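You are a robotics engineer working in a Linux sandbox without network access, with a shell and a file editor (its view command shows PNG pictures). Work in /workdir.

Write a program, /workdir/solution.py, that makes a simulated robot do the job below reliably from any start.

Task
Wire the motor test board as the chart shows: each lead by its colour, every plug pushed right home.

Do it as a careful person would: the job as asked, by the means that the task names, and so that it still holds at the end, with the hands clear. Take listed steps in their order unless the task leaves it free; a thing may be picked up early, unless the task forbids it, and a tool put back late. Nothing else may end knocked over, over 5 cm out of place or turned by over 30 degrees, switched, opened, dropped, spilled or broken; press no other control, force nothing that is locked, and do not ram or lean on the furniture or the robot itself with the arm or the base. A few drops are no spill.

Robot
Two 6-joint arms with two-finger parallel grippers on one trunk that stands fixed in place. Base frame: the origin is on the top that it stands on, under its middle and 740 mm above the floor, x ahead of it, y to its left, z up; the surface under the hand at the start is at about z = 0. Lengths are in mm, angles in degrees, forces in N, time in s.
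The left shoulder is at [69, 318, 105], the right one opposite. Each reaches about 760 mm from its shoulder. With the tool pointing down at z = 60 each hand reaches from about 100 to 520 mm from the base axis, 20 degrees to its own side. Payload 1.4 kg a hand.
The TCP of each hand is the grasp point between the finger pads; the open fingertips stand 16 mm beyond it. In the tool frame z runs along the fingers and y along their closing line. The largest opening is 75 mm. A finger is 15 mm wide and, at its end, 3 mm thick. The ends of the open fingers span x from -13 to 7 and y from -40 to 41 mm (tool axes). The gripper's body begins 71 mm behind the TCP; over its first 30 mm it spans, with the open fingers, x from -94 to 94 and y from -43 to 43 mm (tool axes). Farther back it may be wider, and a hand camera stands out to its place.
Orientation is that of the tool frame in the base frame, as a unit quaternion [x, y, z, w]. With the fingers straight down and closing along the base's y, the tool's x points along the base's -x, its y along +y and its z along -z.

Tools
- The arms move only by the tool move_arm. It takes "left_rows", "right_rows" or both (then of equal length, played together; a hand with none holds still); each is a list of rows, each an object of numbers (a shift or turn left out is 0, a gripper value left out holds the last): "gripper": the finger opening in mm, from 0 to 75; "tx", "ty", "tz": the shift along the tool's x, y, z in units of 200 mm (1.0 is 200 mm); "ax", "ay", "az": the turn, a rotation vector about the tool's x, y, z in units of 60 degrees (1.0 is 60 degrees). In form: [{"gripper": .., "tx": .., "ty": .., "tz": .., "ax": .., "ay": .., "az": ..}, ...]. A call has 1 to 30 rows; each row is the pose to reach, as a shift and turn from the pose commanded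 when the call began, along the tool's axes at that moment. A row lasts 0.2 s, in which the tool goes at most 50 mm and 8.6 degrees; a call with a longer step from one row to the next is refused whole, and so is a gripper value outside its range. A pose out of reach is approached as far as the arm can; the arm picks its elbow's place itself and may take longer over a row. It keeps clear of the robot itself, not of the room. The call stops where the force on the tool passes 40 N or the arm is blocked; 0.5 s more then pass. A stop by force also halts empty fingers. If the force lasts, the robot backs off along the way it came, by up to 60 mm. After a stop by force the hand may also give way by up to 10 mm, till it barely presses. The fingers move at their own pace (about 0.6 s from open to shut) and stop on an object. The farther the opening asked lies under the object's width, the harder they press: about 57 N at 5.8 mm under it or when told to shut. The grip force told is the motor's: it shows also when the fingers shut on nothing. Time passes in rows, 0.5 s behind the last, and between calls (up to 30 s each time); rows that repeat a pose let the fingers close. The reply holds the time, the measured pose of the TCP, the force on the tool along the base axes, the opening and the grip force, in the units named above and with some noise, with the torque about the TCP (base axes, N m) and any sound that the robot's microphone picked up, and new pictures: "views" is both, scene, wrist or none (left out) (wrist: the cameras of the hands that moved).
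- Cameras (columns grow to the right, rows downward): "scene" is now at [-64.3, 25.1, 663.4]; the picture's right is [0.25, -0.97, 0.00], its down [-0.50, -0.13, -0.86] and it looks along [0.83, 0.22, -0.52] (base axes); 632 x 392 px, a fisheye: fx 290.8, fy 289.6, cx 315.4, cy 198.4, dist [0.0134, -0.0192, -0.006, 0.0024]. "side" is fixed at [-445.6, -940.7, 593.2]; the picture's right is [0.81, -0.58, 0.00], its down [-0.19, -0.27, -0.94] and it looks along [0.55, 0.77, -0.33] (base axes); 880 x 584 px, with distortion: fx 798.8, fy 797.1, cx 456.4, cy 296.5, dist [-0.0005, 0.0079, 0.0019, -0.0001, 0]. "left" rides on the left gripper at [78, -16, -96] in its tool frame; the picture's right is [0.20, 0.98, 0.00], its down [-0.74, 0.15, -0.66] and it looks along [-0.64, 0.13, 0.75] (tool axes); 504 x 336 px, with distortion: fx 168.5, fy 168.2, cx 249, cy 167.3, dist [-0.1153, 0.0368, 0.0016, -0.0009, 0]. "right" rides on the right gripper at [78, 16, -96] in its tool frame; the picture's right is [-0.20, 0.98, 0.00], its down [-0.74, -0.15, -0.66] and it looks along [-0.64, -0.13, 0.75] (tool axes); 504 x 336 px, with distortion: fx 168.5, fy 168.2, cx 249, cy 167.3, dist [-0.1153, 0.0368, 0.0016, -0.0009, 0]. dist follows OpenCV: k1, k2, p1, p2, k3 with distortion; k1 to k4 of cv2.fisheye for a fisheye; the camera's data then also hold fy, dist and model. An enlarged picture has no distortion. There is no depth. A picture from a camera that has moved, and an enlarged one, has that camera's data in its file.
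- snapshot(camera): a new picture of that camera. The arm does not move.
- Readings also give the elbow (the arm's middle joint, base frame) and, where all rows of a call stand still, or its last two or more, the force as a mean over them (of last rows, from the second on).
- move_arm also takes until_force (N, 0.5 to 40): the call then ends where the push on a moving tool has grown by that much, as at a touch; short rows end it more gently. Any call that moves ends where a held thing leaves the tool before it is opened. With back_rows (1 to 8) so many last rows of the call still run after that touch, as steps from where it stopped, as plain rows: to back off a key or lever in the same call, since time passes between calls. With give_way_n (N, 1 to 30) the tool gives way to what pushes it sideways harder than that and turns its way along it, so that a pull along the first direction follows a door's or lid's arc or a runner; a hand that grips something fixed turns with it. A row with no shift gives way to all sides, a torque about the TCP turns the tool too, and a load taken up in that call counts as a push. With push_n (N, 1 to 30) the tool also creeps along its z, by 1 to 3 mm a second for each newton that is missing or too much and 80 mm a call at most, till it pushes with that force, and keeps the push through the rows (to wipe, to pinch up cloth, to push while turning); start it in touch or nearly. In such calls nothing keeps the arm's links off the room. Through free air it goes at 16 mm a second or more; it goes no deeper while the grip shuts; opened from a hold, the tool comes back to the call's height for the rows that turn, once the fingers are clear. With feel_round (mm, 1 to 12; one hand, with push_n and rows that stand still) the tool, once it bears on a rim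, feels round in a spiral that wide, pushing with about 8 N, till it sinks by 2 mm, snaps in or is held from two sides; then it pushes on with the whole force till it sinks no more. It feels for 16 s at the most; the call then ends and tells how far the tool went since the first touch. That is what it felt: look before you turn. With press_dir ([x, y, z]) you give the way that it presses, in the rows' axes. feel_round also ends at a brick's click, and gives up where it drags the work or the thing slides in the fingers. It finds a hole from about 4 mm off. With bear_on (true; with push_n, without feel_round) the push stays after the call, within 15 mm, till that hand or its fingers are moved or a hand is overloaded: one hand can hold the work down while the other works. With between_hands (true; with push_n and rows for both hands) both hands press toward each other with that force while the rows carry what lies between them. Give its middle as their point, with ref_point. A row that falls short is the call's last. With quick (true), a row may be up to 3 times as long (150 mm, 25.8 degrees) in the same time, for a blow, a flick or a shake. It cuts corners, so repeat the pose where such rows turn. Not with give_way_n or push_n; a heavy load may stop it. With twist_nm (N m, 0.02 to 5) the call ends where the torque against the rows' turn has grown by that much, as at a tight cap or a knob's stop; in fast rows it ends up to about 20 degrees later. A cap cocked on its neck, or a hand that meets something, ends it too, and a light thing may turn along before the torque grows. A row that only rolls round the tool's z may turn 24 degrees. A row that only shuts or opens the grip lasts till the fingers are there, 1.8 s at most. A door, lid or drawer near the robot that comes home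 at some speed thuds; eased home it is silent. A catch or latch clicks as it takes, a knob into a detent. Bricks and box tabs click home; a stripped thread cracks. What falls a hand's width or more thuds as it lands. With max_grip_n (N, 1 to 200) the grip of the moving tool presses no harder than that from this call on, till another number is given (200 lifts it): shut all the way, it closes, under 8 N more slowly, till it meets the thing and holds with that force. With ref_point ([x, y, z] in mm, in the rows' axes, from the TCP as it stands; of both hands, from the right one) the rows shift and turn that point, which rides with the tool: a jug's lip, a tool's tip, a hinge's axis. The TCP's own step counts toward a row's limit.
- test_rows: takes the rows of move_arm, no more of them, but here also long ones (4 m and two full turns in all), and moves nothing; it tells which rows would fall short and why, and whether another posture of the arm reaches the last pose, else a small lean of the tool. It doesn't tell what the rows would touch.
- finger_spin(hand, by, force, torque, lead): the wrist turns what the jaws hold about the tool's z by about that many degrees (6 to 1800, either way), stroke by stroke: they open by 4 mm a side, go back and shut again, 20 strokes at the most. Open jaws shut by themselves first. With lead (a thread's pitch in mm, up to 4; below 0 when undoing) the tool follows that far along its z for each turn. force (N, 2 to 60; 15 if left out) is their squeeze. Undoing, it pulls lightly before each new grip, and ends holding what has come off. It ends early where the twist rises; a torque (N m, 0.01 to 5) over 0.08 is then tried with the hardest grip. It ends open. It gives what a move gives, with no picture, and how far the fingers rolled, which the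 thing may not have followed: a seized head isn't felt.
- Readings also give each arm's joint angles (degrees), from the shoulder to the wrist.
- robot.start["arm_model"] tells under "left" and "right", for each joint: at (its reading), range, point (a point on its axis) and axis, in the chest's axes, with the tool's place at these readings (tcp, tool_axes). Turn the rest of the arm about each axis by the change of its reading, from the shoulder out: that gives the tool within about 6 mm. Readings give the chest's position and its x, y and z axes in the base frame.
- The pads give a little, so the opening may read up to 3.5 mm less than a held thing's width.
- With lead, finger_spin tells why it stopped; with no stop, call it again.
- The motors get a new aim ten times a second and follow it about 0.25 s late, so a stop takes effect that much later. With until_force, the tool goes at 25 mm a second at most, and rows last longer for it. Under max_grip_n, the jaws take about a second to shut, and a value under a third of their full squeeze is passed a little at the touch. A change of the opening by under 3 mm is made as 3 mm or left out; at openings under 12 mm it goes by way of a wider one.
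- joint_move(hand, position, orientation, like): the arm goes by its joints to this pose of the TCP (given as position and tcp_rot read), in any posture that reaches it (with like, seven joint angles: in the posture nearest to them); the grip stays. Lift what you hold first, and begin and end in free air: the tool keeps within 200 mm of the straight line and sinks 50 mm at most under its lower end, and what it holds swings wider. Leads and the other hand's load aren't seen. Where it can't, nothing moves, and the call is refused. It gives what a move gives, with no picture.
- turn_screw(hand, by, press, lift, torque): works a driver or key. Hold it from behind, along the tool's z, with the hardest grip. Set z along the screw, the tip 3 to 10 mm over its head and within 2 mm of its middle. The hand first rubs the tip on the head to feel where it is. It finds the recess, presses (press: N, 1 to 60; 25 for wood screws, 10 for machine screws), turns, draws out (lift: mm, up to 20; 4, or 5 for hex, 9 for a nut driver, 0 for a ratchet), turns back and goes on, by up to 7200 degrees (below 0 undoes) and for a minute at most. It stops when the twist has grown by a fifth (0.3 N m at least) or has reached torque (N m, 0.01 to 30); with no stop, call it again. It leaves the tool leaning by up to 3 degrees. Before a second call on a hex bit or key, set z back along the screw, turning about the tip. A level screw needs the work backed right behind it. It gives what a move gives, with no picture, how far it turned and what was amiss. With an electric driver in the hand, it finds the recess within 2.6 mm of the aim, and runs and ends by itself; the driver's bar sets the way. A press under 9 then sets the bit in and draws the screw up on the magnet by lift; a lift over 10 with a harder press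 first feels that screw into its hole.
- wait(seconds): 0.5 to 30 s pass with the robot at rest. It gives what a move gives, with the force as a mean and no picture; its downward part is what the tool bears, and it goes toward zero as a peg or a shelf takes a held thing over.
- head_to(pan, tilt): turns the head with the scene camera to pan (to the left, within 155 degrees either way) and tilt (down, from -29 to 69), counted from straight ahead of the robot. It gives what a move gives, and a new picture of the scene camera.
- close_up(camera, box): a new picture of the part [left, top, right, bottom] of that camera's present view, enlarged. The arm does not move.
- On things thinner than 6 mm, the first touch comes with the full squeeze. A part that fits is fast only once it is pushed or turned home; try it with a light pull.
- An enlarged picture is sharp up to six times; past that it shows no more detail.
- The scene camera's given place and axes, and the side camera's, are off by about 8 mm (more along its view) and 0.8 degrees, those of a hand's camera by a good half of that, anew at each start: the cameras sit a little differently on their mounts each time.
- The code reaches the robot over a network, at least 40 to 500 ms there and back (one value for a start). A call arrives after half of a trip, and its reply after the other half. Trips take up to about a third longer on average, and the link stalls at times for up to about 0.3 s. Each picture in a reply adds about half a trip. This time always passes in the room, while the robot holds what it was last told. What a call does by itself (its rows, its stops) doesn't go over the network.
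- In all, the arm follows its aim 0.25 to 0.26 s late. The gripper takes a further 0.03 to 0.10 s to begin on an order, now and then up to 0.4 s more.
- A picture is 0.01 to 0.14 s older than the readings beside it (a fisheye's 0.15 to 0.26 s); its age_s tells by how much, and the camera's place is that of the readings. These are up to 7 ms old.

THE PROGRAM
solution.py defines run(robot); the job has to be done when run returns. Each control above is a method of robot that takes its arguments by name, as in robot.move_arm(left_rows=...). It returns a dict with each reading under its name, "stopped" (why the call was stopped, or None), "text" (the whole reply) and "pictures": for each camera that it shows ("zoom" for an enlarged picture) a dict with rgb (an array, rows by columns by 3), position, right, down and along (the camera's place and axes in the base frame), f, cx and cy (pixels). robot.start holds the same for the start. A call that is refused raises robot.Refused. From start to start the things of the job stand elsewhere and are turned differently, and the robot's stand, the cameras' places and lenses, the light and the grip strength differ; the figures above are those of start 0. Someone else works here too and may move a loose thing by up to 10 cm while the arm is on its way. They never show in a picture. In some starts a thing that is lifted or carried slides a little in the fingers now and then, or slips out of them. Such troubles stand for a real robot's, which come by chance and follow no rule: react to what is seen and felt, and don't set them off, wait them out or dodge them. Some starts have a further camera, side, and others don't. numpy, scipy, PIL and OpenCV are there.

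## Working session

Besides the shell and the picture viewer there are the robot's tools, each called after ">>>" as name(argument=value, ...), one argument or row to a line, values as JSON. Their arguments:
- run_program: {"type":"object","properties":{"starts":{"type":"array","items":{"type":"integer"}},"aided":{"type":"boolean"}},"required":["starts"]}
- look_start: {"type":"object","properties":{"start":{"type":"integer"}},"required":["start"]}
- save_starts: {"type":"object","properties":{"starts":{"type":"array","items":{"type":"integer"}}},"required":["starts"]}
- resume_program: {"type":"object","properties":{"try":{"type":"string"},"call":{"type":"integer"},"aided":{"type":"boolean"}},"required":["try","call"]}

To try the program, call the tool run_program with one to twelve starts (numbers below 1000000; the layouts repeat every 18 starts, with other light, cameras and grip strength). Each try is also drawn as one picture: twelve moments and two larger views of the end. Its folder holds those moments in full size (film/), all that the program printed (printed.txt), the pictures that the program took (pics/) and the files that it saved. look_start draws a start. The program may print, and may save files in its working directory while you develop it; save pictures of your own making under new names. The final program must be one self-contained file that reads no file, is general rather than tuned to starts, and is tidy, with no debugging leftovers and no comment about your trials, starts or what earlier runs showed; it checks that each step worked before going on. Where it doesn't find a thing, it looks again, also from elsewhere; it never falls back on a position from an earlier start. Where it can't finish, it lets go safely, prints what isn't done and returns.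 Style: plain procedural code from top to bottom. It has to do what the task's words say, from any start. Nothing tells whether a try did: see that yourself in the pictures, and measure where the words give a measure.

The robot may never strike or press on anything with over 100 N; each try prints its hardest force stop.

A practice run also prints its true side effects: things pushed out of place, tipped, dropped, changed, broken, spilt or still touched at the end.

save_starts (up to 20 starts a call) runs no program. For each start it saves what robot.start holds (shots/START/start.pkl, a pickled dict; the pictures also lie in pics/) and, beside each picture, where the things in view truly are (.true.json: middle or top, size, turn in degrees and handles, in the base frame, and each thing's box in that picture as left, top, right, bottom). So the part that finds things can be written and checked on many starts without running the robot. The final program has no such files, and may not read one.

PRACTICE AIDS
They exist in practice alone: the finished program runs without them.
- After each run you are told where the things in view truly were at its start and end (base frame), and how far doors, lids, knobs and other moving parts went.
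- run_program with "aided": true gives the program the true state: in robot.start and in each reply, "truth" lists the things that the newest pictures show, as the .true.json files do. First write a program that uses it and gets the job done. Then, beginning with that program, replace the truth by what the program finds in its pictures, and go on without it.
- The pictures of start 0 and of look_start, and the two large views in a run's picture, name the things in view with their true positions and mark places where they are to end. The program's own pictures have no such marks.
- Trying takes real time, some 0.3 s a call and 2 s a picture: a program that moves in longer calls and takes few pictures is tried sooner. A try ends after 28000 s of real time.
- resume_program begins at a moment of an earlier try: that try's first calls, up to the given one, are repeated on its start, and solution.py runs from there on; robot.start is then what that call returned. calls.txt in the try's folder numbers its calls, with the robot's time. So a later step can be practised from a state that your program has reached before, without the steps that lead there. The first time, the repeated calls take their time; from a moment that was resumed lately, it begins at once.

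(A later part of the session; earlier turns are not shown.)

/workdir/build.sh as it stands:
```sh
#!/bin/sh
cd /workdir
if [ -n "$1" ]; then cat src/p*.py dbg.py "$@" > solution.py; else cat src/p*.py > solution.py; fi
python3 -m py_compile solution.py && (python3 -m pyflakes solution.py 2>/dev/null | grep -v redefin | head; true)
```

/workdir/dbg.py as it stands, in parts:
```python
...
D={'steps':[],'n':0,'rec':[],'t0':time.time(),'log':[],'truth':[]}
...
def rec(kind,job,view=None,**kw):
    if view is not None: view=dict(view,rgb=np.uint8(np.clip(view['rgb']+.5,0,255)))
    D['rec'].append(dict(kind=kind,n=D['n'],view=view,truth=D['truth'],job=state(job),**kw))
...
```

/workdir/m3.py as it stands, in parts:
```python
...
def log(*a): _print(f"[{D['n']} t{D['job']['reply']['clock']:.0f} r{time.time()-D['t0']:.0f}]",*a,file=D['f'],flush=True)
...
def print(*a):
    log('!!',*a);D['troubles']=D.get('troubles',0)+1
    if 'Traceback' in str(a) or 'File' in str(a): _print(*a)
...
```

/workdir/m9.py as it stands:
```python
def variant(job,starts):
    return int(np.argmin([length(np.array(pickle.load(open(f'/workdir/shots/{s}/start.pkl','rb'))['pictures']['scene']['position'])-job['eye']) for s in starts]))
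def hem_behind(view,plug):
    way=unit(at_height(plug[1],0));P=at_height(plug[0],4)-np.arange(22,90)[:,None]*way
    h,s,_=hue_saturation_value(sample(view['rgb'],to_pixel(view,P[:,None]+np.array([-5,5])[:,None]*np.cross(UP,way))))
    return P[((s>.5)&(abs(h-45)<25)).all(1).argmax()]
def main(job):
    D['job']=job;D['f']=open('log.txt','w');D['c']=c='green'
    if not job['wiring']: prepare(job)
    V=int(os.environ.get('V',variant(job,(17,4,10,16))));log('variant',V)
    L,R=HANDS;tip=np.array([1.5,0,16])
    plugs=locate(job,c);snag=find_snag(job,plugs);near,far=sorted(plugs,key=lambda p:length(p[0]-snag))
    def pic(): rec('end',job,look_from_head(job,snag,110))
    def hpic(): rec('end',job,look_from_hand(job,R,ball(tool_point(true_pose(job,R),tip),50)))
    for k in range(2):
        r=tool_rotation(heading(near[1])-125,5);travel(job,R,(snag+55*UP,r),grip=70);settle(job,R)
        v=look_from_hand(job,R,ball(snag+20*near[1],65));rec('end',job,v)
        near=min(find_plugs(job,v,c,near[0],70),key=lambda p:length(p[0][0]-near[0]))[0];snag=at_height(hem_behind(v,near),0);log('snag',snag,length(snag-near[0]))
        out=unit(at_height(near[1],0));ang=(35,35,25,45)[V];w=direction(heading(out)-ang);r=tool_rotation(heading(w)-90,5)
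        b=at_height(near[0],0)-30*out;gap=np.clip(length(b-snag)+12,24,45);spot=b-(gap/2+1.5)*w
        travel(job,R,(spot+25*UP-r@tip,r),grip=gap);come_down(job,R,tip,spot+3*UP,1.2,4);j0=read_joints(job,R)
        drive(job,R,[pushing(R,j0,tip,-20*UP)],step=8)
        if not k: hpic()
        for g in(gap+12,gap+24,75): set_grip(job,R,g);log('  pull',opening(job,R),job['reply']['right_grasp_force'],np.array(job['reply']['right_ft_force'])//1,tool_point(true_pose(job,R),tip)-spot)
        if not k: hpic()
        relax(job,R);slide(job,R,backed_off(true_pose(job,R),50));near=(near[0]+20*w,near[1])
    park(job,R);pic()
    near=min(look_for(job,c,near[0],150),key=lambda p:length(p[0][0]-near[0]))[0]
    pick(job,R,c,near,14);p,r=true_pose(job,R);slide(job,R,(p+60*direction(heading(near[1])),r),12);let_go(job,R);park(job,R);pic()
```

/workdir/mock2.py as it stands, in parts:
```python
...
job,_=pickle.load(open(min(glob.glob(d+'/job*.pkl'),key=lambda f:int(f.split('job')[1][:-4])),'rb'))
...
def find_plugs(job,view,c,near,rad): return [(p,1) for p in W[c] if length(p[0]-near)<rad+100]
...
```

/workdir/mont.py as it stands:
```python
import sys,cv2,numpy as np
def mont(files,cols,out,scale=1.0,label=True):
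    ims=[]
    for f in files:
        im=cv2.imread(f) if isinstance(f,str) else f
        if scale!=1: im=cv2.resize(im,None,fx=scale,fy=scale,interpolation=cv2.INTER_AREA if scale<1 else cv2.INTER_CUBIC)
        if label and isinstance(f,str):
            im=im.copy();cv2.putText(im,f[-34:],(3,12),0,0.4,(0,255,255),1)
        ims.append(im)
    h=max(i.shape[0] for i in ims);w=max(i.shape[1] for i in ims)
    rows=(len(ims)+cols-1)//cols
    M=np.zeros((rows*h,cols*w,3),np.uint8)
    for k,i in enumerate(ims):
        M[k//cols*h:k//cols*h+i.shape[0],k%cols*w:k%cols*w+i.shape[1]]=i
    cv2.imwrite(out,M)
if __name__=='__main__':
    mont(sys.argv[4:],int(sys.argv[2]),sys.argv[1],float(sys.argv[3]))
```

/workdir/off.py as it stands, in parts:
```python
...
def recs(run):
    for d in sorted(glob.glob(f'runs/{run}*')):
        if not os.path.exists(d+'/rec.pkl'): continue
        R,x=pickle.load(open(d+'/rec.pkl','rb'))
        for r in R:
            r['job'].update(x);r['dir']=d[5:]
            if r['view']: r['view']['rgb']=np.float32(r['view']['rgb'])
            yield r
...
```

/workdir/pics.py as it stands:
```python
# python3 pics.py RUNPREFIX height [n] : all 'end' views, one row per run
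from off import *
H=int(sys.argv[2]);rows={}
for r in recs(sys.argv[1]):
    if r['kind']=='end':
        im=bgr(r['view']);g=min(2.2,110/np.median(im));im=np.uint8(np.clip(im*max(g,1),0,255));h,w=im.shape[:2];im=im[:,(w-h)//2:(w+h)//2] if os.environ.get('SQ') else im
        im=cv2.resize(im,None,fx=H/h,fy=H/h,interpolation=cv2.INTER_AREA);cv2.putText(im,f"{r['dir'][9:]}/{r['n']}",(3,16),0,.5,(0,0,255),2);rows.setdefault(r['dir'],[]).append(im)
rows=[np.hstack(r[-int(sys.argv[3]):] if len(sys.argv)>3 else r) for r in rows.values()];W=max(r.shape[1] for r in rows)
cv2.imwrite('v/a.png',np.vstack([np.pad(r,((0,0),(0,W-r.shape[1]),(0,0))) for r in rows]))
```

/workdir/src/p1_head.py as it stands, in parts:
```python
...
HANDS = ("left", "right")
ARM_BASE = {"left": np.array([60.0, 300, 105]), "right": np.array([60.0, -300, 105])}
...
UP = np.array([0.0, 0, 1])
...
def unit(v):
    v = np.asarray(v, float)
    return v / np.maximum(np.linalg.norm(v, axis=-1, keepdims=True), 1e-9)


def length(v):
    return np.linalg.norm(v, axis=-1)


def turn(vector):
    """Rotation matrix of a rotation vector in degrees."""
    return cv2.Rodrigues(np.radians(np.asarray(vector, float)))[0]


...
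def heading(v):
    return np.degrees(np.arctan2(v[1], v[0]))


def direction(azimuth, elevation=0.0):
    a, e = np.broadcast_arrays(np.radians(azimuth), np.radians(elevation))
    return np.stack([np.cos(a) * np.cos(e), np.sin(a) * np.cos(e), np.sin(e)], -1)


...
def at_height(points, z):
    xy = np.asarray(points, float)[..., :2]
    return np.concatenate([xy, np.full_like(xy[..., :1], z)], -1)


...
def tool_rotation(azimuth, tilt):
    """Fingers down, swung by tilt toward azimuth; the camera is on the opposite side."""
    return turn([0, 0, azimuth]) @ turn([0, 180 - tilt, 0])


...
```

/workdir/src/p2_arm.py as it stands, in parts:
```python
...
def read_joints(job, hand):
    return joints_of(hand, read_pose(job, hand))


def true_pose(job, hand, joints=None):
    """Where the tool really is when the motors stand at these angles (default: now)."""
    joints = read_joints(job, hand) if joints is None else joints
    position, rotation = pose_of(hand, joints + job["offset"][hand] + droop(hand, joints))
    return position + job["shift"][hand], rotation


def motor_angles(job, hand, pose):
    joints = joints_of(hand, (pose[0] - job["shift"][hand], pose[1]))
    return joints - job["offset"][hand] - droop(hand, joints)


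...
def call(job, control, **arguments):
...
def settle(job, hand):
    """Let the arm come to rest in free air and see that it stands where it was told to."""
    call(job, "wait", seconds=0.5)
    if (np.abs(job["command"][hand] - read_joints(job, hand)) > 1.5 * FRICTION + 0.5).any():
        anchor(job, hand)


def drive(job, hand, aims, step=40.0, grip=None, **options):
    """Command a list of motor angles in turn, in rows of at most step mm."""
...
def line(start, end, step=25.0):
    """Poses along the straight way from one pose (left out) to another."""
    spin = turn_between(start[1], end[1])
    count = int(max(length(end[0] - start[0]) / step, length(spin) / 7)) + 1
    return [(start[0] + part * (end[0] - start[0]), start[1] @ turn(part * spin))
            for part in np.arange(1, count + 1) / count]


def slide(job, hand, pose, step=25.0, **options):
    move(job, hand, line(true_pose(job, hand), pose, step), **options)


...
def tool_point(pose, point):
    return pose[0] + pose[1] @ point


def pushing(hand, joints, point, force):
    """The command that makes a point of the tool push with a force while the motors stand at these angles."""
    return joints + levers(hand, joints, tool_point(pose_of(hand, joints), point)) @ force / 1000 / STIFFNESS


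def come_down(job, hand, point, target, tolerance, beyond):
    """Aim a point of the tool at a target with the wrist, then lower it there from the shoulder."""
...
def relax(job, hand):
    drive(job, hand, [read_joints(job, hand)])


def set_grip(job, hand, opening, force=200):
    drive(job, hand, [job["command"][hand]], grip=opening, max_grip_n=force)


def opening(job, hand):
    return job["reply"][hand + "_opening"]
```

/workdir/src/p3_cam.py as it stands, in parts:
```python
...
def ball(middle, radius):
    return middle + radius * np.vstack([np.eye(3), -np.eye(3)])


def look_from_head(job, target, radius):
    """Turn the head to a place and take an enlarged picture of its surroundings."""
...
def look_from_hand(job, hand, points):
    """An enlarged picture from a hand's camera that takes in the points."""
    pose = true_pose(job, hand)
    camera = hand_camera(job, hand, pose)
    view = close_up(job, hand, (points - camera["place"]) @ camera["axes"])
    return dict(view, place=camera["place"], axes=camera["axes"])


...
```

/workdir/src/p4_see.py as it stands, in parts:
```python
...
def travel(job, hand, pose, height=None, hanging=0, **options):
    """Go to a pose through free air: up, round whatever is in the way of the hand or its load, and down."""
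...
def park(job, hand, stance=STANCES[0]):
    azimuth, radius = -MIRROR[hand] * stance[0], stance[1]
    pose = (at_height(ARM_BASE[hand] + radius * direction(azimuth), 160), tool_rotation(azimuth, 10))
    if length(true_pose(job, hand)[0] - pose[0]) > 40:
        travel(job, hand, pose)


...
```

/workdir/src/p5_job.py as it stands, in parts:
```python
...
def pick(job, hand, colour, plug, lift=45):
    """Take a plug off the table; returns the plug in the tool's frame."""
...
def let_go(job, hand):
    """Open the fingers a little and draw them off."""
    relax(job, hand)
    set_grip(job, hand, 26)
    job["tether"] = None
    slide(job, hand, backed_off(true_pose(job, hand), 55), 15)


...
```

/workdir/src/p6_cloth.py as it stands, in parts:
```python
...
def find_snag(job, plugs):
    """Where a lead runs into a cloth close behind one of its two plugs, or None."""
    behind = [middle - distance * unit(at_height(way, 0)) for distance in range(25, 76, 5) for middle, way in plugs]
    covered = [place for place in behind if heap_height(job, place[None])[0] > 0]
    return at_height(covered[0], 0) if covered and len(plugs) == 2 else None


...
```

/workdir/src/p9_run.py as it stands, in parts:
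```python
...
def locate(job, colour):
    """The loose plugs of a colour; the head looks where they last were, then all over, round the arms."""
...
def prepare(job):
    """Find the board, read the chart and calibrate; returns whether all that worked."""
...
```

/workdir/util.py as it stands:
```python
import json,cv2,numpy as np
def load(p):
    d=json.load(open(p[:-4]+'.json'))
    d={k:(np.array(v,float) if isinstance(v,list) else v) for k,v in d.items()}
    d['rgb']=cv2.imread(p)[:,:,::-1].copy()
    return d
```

View /workdir/v/a.png

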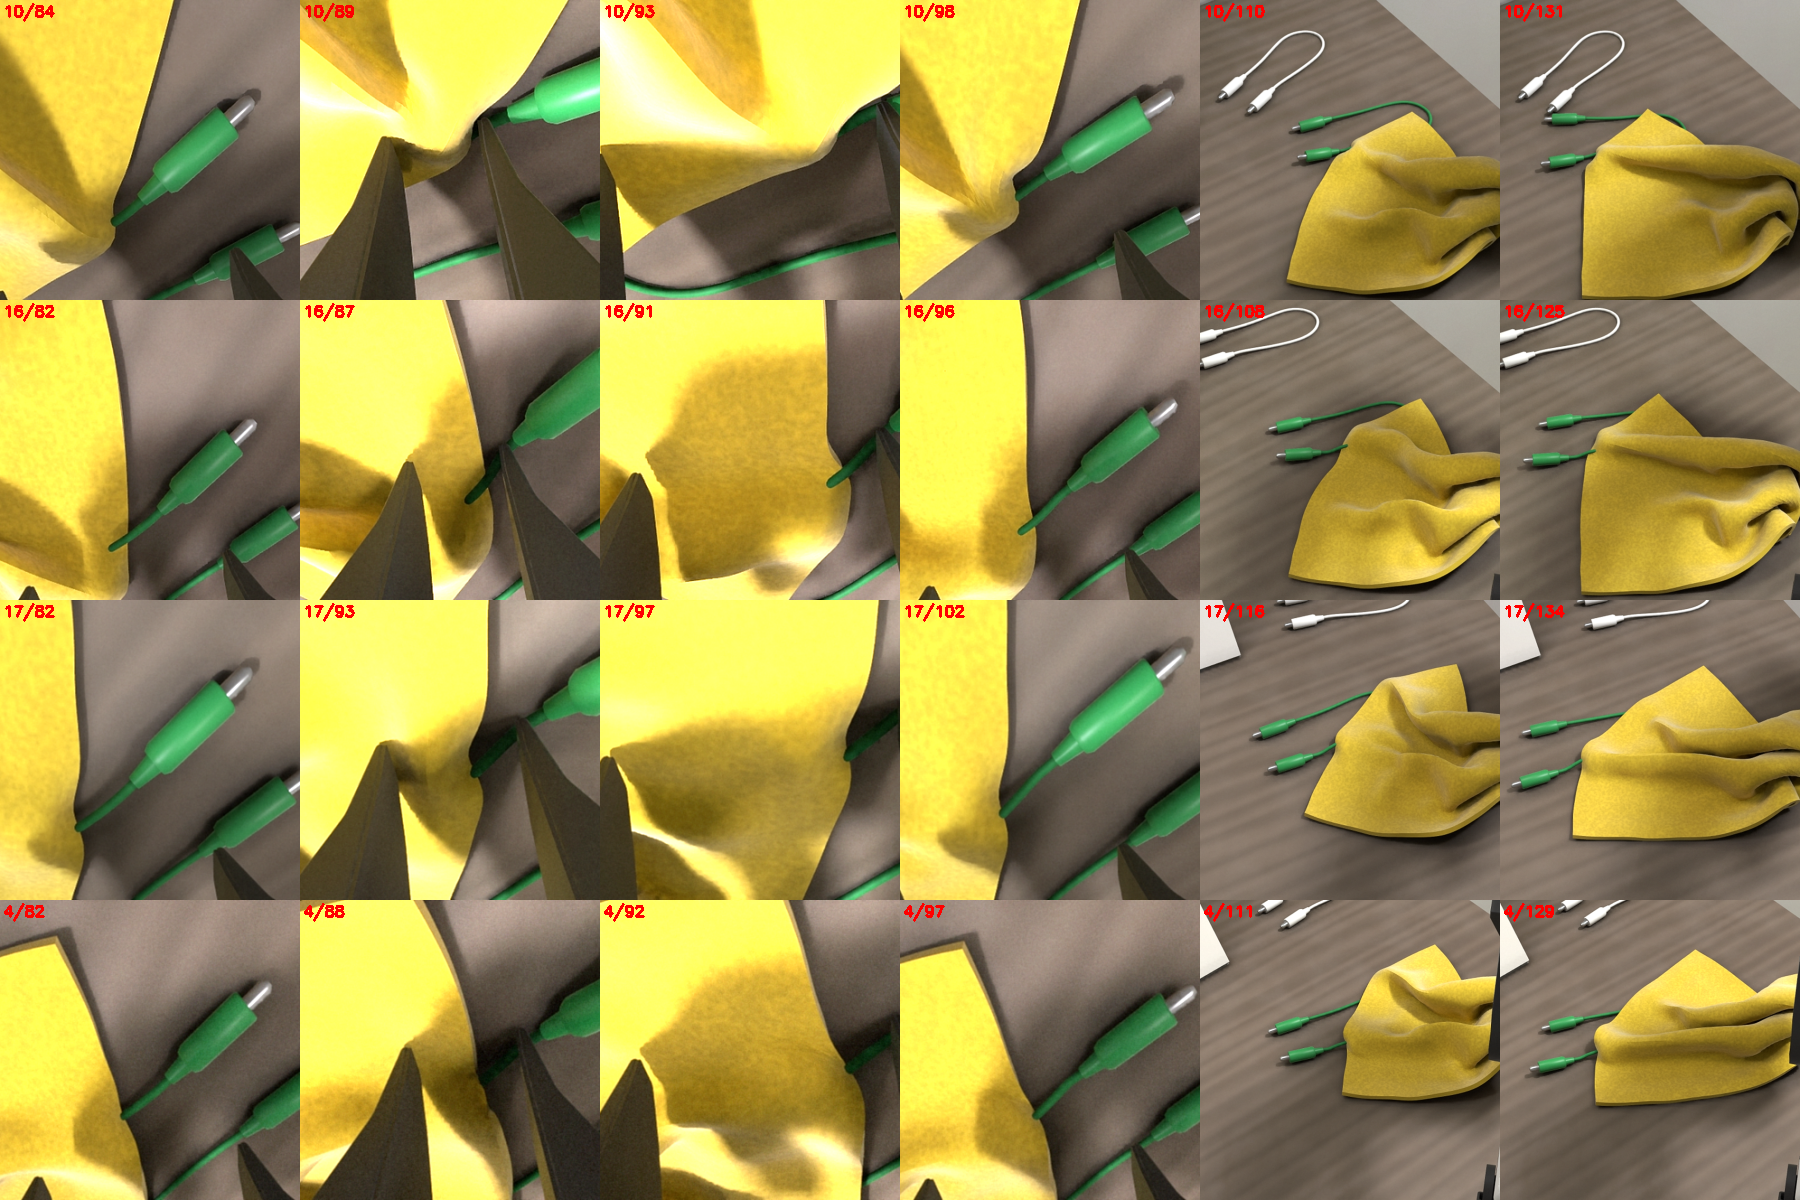

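```bash
cd /workdir
python3 - <<'E'
s=open('m9.py').read()
s=s[:s.index('def main')]+'''def main(job):
    D['job']=job;D['f']=open('log.txt','w');D['c']=c='green'
    if not job['wiring']: prepare(job)
    V=int(os.environ.get('V',variant(job,(17,35,53,71))));log('variant',V)
    L,R=HANDS;tip=np.array([1.5,0,16])
    plugs=locate(job,c);snag=find_snag(job,plugs);near,far=sorted(plugs,key=lambda p:length(p[0]-snag))
    def pic(p=None): rec('end',job,look_from_head(job,true_pose(job,R)[0] if p is None else p,110))
    def hpic(h=R): rec('end',job,look_from_hand(job,h,ball(tool_point(true_pose(job,h),tip+[0,0,10]),50)))
    def st(w): log('  pull',length(true_pose(job,L)[0]-true_pose(job,R)[0])//1,np.array(job['reply']['left_ft_force'])//1,np.array(job['reply']['right_ft_force'])//1,opening(job,L),opening(job,R))
    def pinch(h,spot,r):
        travel(job,h,(spot+45*UP-r@tip,r),grip=44);come_down(job,h,tip,spot+3*UP,2,4)
        drive(job,h,[pushing(h,read_joints(job,h),tip,-5*UP)],step=8);set_grip(job,h,0);relax(job,h);log('  pull pinched',opening(job,h))
    r=tool_rotation(heading(near[1])-125,5);travel(job,R,(snag+55*UP,r),grip=70);settle(job,R)
    v=look_from_hand(job,R,ball(snag+20*near[1],65))
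    near=min(find_plugs(job,v,c,near[0],70),key=lambda p:length(p[0][0]-near[0]))[0];snag=at_height(hem_behind(v,near),0);log('snag',snag,length(snag-near[0]))
    out=unit(at_height(near[1],0));az=heading(ARM_BASE[L]-snag)
    try:
        if V in(0,2):
            park(job,R);pick(job,L,c,(near,0,far)[V],14);rot=tool_rotation(az+180,55)
            slide(job,L,(snag+(90,0,170)[V]*direction(az,30),rot),20)
            pinch(R,snag-(80,0,20)[V]*out+[-35,0,0],tool_rotation(0,14));hold=snag+100*UP-60*direction(az)
            r=turn(62*np.cross(direction(az),UP))@tool_rotation(az-90,0);slide(job,R,(hold,r));j0=read_joints(job,R)
            w=direction(az,3);d=(150,0,250)[V];F=0
            for k in range(22):
                slide(job,L,(hold+d*w,rot),20);f=-np.array(job['reply']['left_ft_force'])@w
                F=max(F,f-8);drive(job,R,[pushing(R,j0,tip,-F*w)],step=8);st(w);d+=12 if f<18 else 5
                if length(np.array(job['reply']['left_ft_force']))>32: break
            hpic(L);pic(hold+80*w)
            for k in range(3): call(job,'wait',seconds=5);st(w)
            for k in range(6): d+=5;slide(job,L,(hold+d*w,rot),20);st(w)
        else:
            r=tool_rotation(heading(out)+180,(0,5,0,35)[V]);p=np.array([(0,1.5,0,6)[V],0,16]);spot=snag+(0,6.5,0,6)[V]*out
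            if V==1: park(job,R);corner=snag+[-85,-15,0];pinch(L,corner,tool_rotation(heading(corner-ARM_BASE[L]),40));slide(job,L,(corner+[-45,25,20],true_pose(job,L)[1]))
            travel(job,R,(spot+25*UP-r@p,r),grip=16);come_down(job,R,p,spot,1,5);set_grip(job,R,0);hpic();log('  pull cable',opening(job,R))
            if V==1:
                j0=read_joints(job,L);a=true_pose(job,L)[0];w=direction(-55,55);r=tool_rotation(heading(out)+180,20)
                for k,d in enumerate(range(130,240,14)):
                    slide(job,R,(a+d*w,r),10);drive(job,L,[pushing(L,j0,tip,-2*k*w)],step=8);st(w)
                hpic();pic()
            else:
                slide(job,R,(spot+45*UP-r@p,r));r=tool_rotation(heading(out)+180,-45);slide(job,R,(spot+45*UP-r@p,r));hpic();pic()
                for z,x in((30,0),(20,0),(10,10),(0,25),(-10,40),(-10,60)): slide(job,R,(spot+z*UP-x*out-r@p,r));log('  pull',tool_point(true_pose(job,R),p)-spot,np.array(job['reply']['right_ft_force'])//1,opening(job,R))
                hpic()
    except Trouble as t: log('T',t)
    relax(job,L);relax(job,R);pic()
    for h in HANDS: let_go(job,h)
    for h in HANDS: park(job,h)
    pic(snag)
'''
open('m9.py','w').write(s)
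E
./build.sh m3.py m9.py && for v in 0 1 2 3; do V=$v OMP_NUM_THREADS=1 timeout 300 python3 mock2.py 038_start17 | tail -5; done
```

```text
mock ok 112 []
mock ok 69 []
mock ok 111 []
mock ok 48 []
```

>>> run_program(
  starts=[17,35,53,71],
  aided=true,
)

```text
start 17: the program ran to its end; ended at 192 s after 110 calls; force stops 2, the hardest at 2788 N; side effects: dust cloth was pushed out of place; dust cloth is still touched; picture: runs/043_start17/film.png
truly, at the start (base frame, mm): red lead middle [190.0, 789.0, 3.0]; red plug middle [195.0, 705.0, 6.0], turned 17.0 degrees; red plug middle [235.0, 718.0, 6.0], turned -162.0 degrees; black lead middle [306.0, 782.0, 3.0]; black plug middle [281.0, 701.0, 6.0], turned -4.0 degrees; black plug middle [323.0, 699.0, 6.0], turned 178.0 degrees; blue lead middle [371.0, 806.0, 3.0]; blue plug middle [358.0, 723.0, 6.0], turned 5.0 degrees; blue plug middle [400.0, 727.0, 6.0], turned -174.0 degrees; yellow lead middle [417.0, 709.0, 3.0]; yellow plug middle [403.0, 625.0, 6.0], turned 35.0 degrees; yellow plug middle [438.0, 649.0, 6.0], turned -144.0 degrees; green lead middle [395.0, -247.0, 4.0]; green plug middle [380.0, -164.0, 7.0], turned -62.0 degrees; green plug middle [422.0, -167.0, 6.0], turned 177.0 degrees; white lead middle [553.0, -343.0, 3.0]
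truly, at the end (base frame, mm): red lead middle [190.0, 789.0, 3.0]; red plug middle [195.0, 705.0, 6.0], turned 17.0 degrees; red plug middle [235.0, 718.0, 6.0], turned -162.0 degrees; black lead middle [306.0, 782.0, 3.0]; black plug middle [281.0, 701.0, 6.0], turned -4.0 degrees; black plug middle [323.0, 699.0, 6.0], turned 178.0 degrees; blue lead middle [371.0, 806.0, 3.0]; blue plug middle [358.0, 723.0, 6.0], turned 5.0 degrees; blue plug middle [400.0, 727.0, 6.0], turned -174.0 degrees; yellow lead middle [417.0, 709.0, 3.0]; yellow plug middle [403.0, 625.0, 6.0], turned 35.0 degrees; yellow plug middle [438.0, 649.0, 6.0], turned -144.0 degrees; green lead middle [540.0, -111.0, 23.0]; green plug middle [539.0, -51.0, 29.0], turned -147.0 degrees; green plug middle [530.0, -32.0, 8.0], turned -5.0 degrees; white lead middle [553.0, -342.0, 3.0]
tion.py", line 309, in slide
    move(job, hand, line(true_pose(job, hand), pose, step), **options)
    ~~~~^^^^^^^^^^^^^^^^^^^^^^^^^^^^^^^^^^^^^^^^^^^^^^^^^^^^^^^^^^^^^^
  File "solution.py", line 297, in move
    raise Trouble("the arm does not follow")
<run_path>.Trouble: the arm does not follow

start 35: the program ran to its end; ended at 186 s after 126 calls; force stops 0; side effects: none; picture: runs/043_start35/film.png
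truly, at the start (base frame, mm): red lead middle [190.0, 789.0, 3.0]; red plug middle [195.0, 705.0, 6.0], turned 17.0 degrees; red plug middle [235.0, 718.0, 6.0], turned -162.0 degrees; black lead middle [306.0, 782.0, 3.0]; black plug middle [281.0, 701.0, 6.0], turned -4.0 degrees; black plug middle [323.0, 699.0, 6.0], turned 178.0 degrees; blue lead middle [371.0, 806.0, 3.0]; blue plug middle [358.0, 723.0, 6.0], turned 5.0 degrees; blue plug middle [400.0, 727.0, 6.0], turned -174.0 degrees; yellow lead middle [417.0, 709.0, 3.0]; yellow plug middle [403.0, 625.0, 6.0], turned 35.0 degrees; yellow plug middle [438.0, 649.0, 6.0], turned -144.0 degrees; green lead middle [395.0, -247.0, 4.0]; green plug middle [380.0, -164.0, 7.0], turned -62.0 degrees; green plug middle [422.0, -167.0, 6.0], turned 177.0 degrees; white lead middle [553.0, -343.0, 3.0]
truly, at the end (base frame, mm): red lead middle [190.0, 789.0, 3.0]; red plug middle [195.0, 705.0, 6.0], turned 17.0 degrees; red plug middle [235.0, 718.0, 6.0], turned -162.0 degrees; black lead middle [306.0, 782.0, 3.0]; black plug middle [281.0, 701.0, 6.0], turned -4.0 degrees; black plug middle [323.0, 699.0, 6.0], turned 178.0 degrees; blue lead middle [371.0, 806.0, 3.0]; blue plug middle [358.0, 723.0, 6.0], turned 5.0 degrees; blue plug middle [400.0, 727.0, 6.0], turned -174.0 degrees; yellow lead middle [417.0, 709.0, 3.0]; yellow plug middle [403.0, 625.0, 6.0], turned 35.0 degrees; yellow plug middle [438.0, 649.0, 6.0], turned -144.0 degrees; green lead middle [365.0, -243.0, 4.0]; green plug middle [333.0, -159.0, 7.0], turned -77.0 degrees; green plug middle [420.0, -166.0, 6.0], turned -17.0 degrees; white lead middle [553.0, -343.0, 3.0]

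start 53: the program ran to its end; ended at 230 s after 124 calls; force stops 0; side effects: dust cloth was pushed out of place; dust cloth is still touched; picture: runs/043_start53/film.png
truly, at the start (base frame, mm): red lead middle [190.0, 789.0, 3.0]; red plug middle [195.0, 705.0, 6.0], turned 17.0 degrees; red plug middle [235.0, 718.0, 6.0], turned -162.0 degrees; black lead middle [306.0, 782.0, 3.0]; black plug middle [281.0, 701.0, 6.0], turned -4.0 degrees; black plug middle [323.0, 699.0, 6.0], turned 178.0 degrees; blue lead middle [371.0, 806.0, 3.0]; blue plug middle [358.0, 723.0, 6.0], turned 5.0 degrees; blue plug middle [400.0, 727.0, 6.0], turned -174.0 degrees; yellow lead middle [417.0, 709.0, 3.0]; yellow plug middle [403.0, 625.0, 6.0], turned 35.0 degrees; yellow plug middle [438.0, 649.0, 6.0], turned -144.0 degrees; green lead middle [395.0, -247.0, 4.0]; green plug middle [380.0, -164.0, 7.0], turned -62.0 degrees; green plug middle [422.0, -167.0, 6.0], turned 177.0 degrees; white lead middle [553.0, -343.0, 3.0]
truly, at the end (base frame, mm): red lead middle [190.0, 789.0, 3.0]; red plug middle [195.0, 705.0, 6.0], turned 17.0 degrees; red plug middle [235.0, 718.0, 6.0], turned -162.0 degrees; black lead middle [306.0, 782.0, 3.0]; black plug middle [281.0, 701.0, 6.0], turned -4.0 degrees; black plug middle [323.0, 699.0, 6.0], turned 178.0 degrees; blue lead middle [371.0, 806.0, 3.0]; blue plug middle [358.0, 723.0, 6.0], turned 5.0 degrees; blue plug middle [400.0, 727.0, 6.0], turned -174.0 degrees; yellow lead middle [417.0, 709.0, 3.0]; yellow plug middle [403.0, 625.0, 6.0], turned 35.0 degrees; yellow plug middle [438.0, 649.0, 6.0], turned -144.0 degrees; green lead middle [467.0, -129.0, 16.0]; green plug middle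 [491.0, -245.0, 16.0], turned 123.0 degrees; green plug middle [368.0, -26.0, 6.0], turned 50.0 degrees; white lead middle [555.0, -339.0, 3.0]
tion.py", line 309, in slide
    move(job, hand, line(true_pose(job, hand), pose, step), **options)
    ~~~~^^^^^^^^^^^^^^^^^^^^^^^^^^^^^^^^^^^^^^^^^^^^^^^^^^^^^^^^^^^^^^
  File "solution.py", line 297, in move
    raise Trouble("the arm does not follow")
<run_path>.Trouble: the arm does not follow

start 71: the program ran to its end; ended at 167 s after 113 calls; force stops 0; side effects: none; picture: runs/043_start71/film.png
truly, at the start (base frame, mm): red lead middle [190.0, 789.0, 3.0]; red plug middle [195.0, 705.0, 6.0], turned 17.0 degrees; red plug middle [235.0, 718.0, 6.0], turned -162.0 degrees; black lead middle [306.0, 782.0, 3.0]; black plug middle [281.0, 701.0, 6.0], turned -4.0 degrees; black plug middle [323.0, 699.0, 6.0], turned 178.0 degrees; blue lead middle [371.0, 806.0, 3.0]; blue plug middle [358.0, 723.0, 6.0], turned 5.0 degrees; blue plug middle [400.0, 727.0, 6.0], turned -174.0 degrees; yellow lead middle [417.0, 709.0, 3.0]; yellow plug middle [403.0, 625.0, 6.0], turned 35.0 degrees; yellow plug middle [438.0, 649.0, 6.0], turned -144.0 degrees; green lead middle [395.0, -247.0, 4.0]; green plug middle [380.0, -164.0, 7.0], turned -62.0 degrees; green plug middle [422.0, -167.0, 6.0], turned 177.0 degrees; white lead middle [553.0, -343.0, 3.0]
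truly, at the end (base frame, mm): red lead middle [190.0, 789.0, 3.0]; red plug middle [195.0, 705.0, 6.0], turned 17.0 degrees; red plug middle [235.0, 718.0, 6.0], turned -162.0 degrees; black lead middle [306.0, 782.0, 3.0]; black plug middle [281.0, 701.0, 6.0], turned -4.0 degrees; black plug middle [323.0, 699.0, 6.0], turned 178.0 degrees; blue lead middle [371.0, 806.0, 3.0]; blue plug middle [358.0, 723.0, 6.0], turned 5.0 degrees; blue plug middle [400.0, 727.0, 6.0], turned -174.0 degrees; yellow lead middle [417.0, 709.0, 3.0]; yellow plug middle [403.0, 625.0, 6.0], turned 35.0 degrees; yellow plug middle [438.0, 649.0, 6.0], turned -144.0 degrees; green lead middle [397.0, -257.0, 5.0]; green plug middle [424.0, -199.0, 10.0], turned -159.0 degrees; green plug middle [421.0, -171.0, 6.0], turned 170.0 degrees; white lead middle [553.0, -343.0, 3.0]
```

```bash
cd /workdir && for s in 17 35 53 71; do echo "## $s"; grep -E "pull|snag|>>|!!|vari" runs/043_start$s/log.txt | cut -d']' -f2- | tr -s ' ' | cut -c1-110; done; SQ=1 OMP_NUM_THREADS=1 python3 pics.py 043 300
```

```text
## 17
 variant 0
 snag [ 371.1 -218.5 0. ] 52.357813606426035
 pull pinched 5.2
 >> ['stopped in row 2 (right hand): the force on the tool passed its limit at 40 N (the readings are from aft
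 >> ['stopped (right hand): the force on the tool passed its limit at 2788 N (the readings are from after the 
 !! tion.py", line 309, in slide
## 35
 variant 1
 snag [ 377.6 -210.1 0. ] 51.34209604110817
 pull pinched 4.4
 pull cable 0.0
 pull 129.0 [0. 2. 0.] [-1. 0. -3.] 4.4 0.0
 pull 145.0 [-3. 7. 0.] [-4. 0. -4.] 4.4 0.0
 pull 161.0 [0. 1. 2.] [-2. 0. -2.] 4.4 0.0
 pull 175.0 [ 1. -3. 5.] [-4. -1. -3.] 4.4 0.0
 pull 193.0 [1. 0. 6.] [-5. -1. -4.] 4.4 0.0
 pull 212.0 [ 2. -5. 9.] [-5. 0. -5.] 4.4 0.0
 pull 230.0 [ 3. -3. 10.] [-5. 0. -4.] 4.4 0.0
 >> ['stopped in row 3 (left hand): the arm was blocked; the commanded pose is now the measured one'] ['_run_m
## 53
 variant 2
 snag [ 367.4 -219.1 0. ] 53.366277021293904
 pull pinched 5.3
 pull 339.0 [ 8. -9. -3.] [2. 3. 2.] 10.5 5.7
 pull 344.0 [ 11. -12. -4.] [-8. 8. 0.] 10.5 3.8
 pull 348.0 [ 13. -15. -7.] [1. 9. 4.] 10.5 3.8
 pull 356.0 [ 14. -16. -6.] [-20. 17. 3.] 10.5 3.8
 pull 358.0 [ 19. -19. -7.] [-13. 15. 4.] 10.5 3.9
 pull 362.0 [ 17. -21. -9.] [-11. 17. 4.] 10.4 3.9
 >> ['stopped in row 2 (right hand): the arm was blocked; the commanded pose is now the measured one'] ['_run_
 >> ['heard: thud'] ['run', 'main', 'let_go', 'set_grip']
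 !! tion.py", line 309, in slide
## 71
 variant 3
 snag [ 369.7 -214.1 0. ] 51.34077413288757
 pull cable 2.4
 pull [-0.6 0.5 28.5] [ 2. -3. 2.] 2.1
 pull [ 0.3 -0.5 21.8] [-3. 1. 5.] 2.1
 pull [ 2. -5.5 21.9] [0. 1. 6.] 2.1
 pull [ 3.3 -15.2 25. ] [-3. 5. 13.] 2.1
 pull [ 6.8 -26.9 27.3] [-6. 7. 19.] 2.4
 pull [ 8.9 -48.1 28.6] [-3. 7. 15.] 2.1
```

View /workdir/v/a.png

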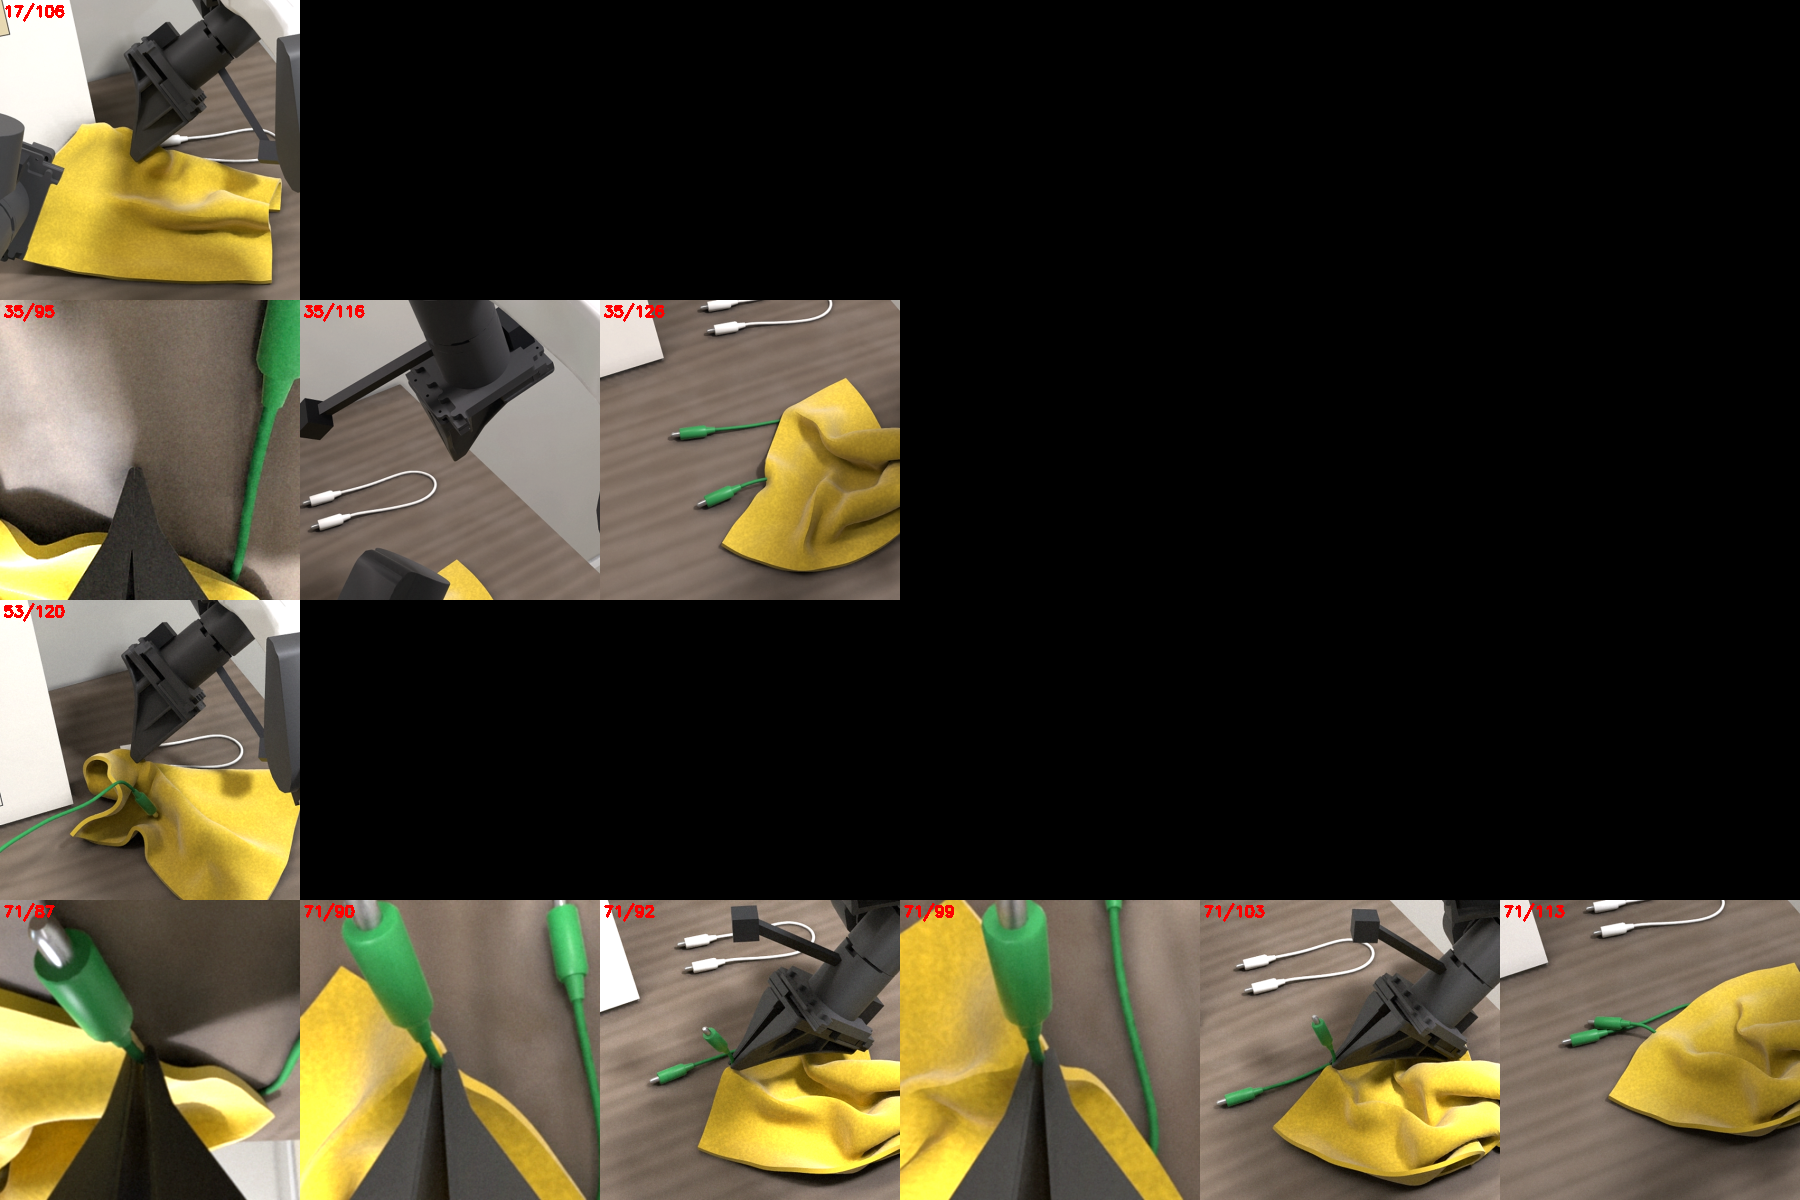

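```bash
cd /workdir
python3 - <<'E'
import pickle
L=pickle.load(open('runs/043_start17/log.pkl','rb'))
for l in L[-14:]: print(l[0],l[1],[x[:200] for x in l[4]])
E
tail -n 14 runs/043_start17/calls.txt | cut -c1-200; OMP_NUM_THREADS=1 python3 - <<'E'
from off import *
for run in('043_start17','043_start53','041_start17'):
  for r in recs(run):
    if r['kind']=='end': print(run,r['n'],r['job']['reply']['right_joint angles'],r['job']['reply']['left_joint angles'],r['job']['reply']['right_ft_force'],r['job']['reply']['left_ft_force'])
E
```

```text
97 move_arm []
98 move_arm []
99 move_arm []
100 move_arm []
101 move_arm ['stops so far: 1, the hardest at 40 N', 'stopped in row 2 (right hand): the force on the tool passed its limit at 40 N (the readings are from after the stop); the commanded pose is now the measured one']
102 joint_move ['stops so far: 2, the hardest at 2788 N', 'stopped (right hand): the force on the tool passed its limit at 2788 N (the readings are from after the stop); the commanded pose is now the measured one']
103 move_arm ['stops so far: 2, the hardest at 2788 N']
104 move_arm ['stops so far: 2, the hardest at 2788 N']
105 head_to ['stops so far: 2, the hardest at 2788 N']
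106 close_up ['5.74 times; it has an f, cx and cy of its own']
107 move_arm ['stops so far: 2, the hardest at 2788 N']
108 move_arm ['stops so far: 2, the hardest at 2788 N']
109 move_arm ['stops so far: 2, the hardest at 2788 N']
110 joint_move ['stops so far: 2, the hardest at 2788 N']
97 170.9 s move_arm
98 172.0 s move_arm
99 175.6 s move_arm
100 177.3 s move_arm
101 178.4 s move_arm
102 181.2 s joint_move
103 182.7 s move_arm
104 183.9 s move_arm
105 185.4 s head_to
106 185.9 s close_up
107 187.6 s move_arm
108 188.9 s move_arm
109 190.9 s move_arm
110 192.0 s joint_move
043_start17 106 [-4.2, 57.6, 0.0, 45.5, 74.6, 36.1, -51.1] [48.9, 24.6, 0.0, 103.3, -10.5, 112.6, -7.3] [-1.1, 0.7, -0.4] [-0.4, -1.5, 1.8]
043_start53 120 [-8.7, 56.8, 0.0, 45.5, 78.5, 38.9, -53.8] [54.8, -6.7, 0.0, 131.1, -18.9, 98.9, -2.4] [-3.1, 0.8, -0.5] [-2.4, 3.2, -1.0]
041_start17 91 [22.4, 14.7, 0.0, 101.9, 53.4, 92.3, 6.5] [52.8, 18.1, 0.0, 96.9, 36.1, 75.6, -38.3] [-0.3, 0.2, 2.9] [2.6, -3.8, 0.1]
041_start17 97 [28.5, 7.7, 0.0, 119.5, 42.9, 80.9, -48.2] [52.8, 18.0, 0.0, 96.9, 36.1, 75.6, -38.3] [0.3, -1.5, 20.7] [3.5, -3.0, 1.0]
041_start17 101 [28.7, 7.7, 0.0, 119.6, 43.3, 80.1, -48.6] [62.3, -14.2, 0.0, 129.1, 10.5, 93.0, 3.9] [1.0, 1.9, 22.4] [9.1, -13.4, -4.3]
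041_start17 105 [28.8, 6.8, 0.0, 119.0, 43.5, 79.2, -48.7] [62.3, -13.9, 0.0, 129.3, 10.5, 92.9, 4.1] [-1.3, 0.2, 3.6] [-0.4, 0.7, -0.3]
041_start17 111 [27.9, -5.8, 0.0, 106.0, 51.3, 77.2, -50.6] [62.3, -13.9, 0.0, 129.3, 10.5, 92.9, 4.1] [-0.4, 0.9, -2.8] [0.4, -0.2, -0.4]
```

```bash
cd /workdir && ls runs/043_start17/film; python3 - <<'E'
import cv2,glob,numpy as np
F=sorted(glob.glob('runs/043_start17/film/*.png'))
I=[cv2.resize(cv2.imread(f),(660,440)) for f in F[-4:]]
cv2.imwrite('v/a.png',np.vstack([np.hstack(I[:2]),np.hstack(I[2:])]))
E
OMP_NUM_THREADS=1 python3 - <<'E'
from off import *
job=[r for r in recs('043_start17')][-1]['job']
snag=np.array([371.1,-218.5,0]);az=heading(ARM_BASE['left']-snag);hold=snag+100*UP-60*direction(az);r=turn(62*np.cross(direction(az),UP))@tool_rotation(az-90,0)
for p in line((snag+[-35,-80,16],tool_rotation(0,14)),(hold,r)): print(motor_angles(job,'right',p))
print(true_pose(job,'left')[0],true_pose(job,'right')[0],hold,job['command'])
E
```

```text
00_0s.png
01_14s.png
02_22s.png
03_42s.png
04_59s.png
05_78s.png
06_109s.png
07_120s.png
08_127s.png
09_144s.png
10_171s.png
11_192s.png
[ -0.6   2.5 124.1  37.4  86.   -3.1]
[ -2.8   6.2 118.7  42.7  80.   -7.7]
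[ -4.7  10.3 112.9  48.5  74.5 -12.5]
[ -6.3  14.9 106.6  55.   69.4 -17.4]
[ -7.4  19.9  99.9  62.1  64.9 -22.5]
[ -8.2  25.4  92.7  69.8  60.8 -28. ]
[ -8.8  31.2  85.   78.3  57.2 -33.8]
[ -9.   37.4  76.6  87.5  54.2 -40. ]
[ -9.   44.1  67.3  97.7  51.7 -46.6]
[ -8.8  51.5  56.8 108.8  49.8 -53.6]
[ -8.4  60.1  43.9 121.5  48.5 -60.8]
[462.3 -55.1  93.4] [ 539.9 -224.    43.8] [ 402.  -269.9  100. ] {'left': array([ 54. ,  22.3, 101.7,  -3.1, 102.3,  -2.7]), 'right': array([ -4.4,  59. ,  44.3,  76.5,  37.2, -52.7])}
```

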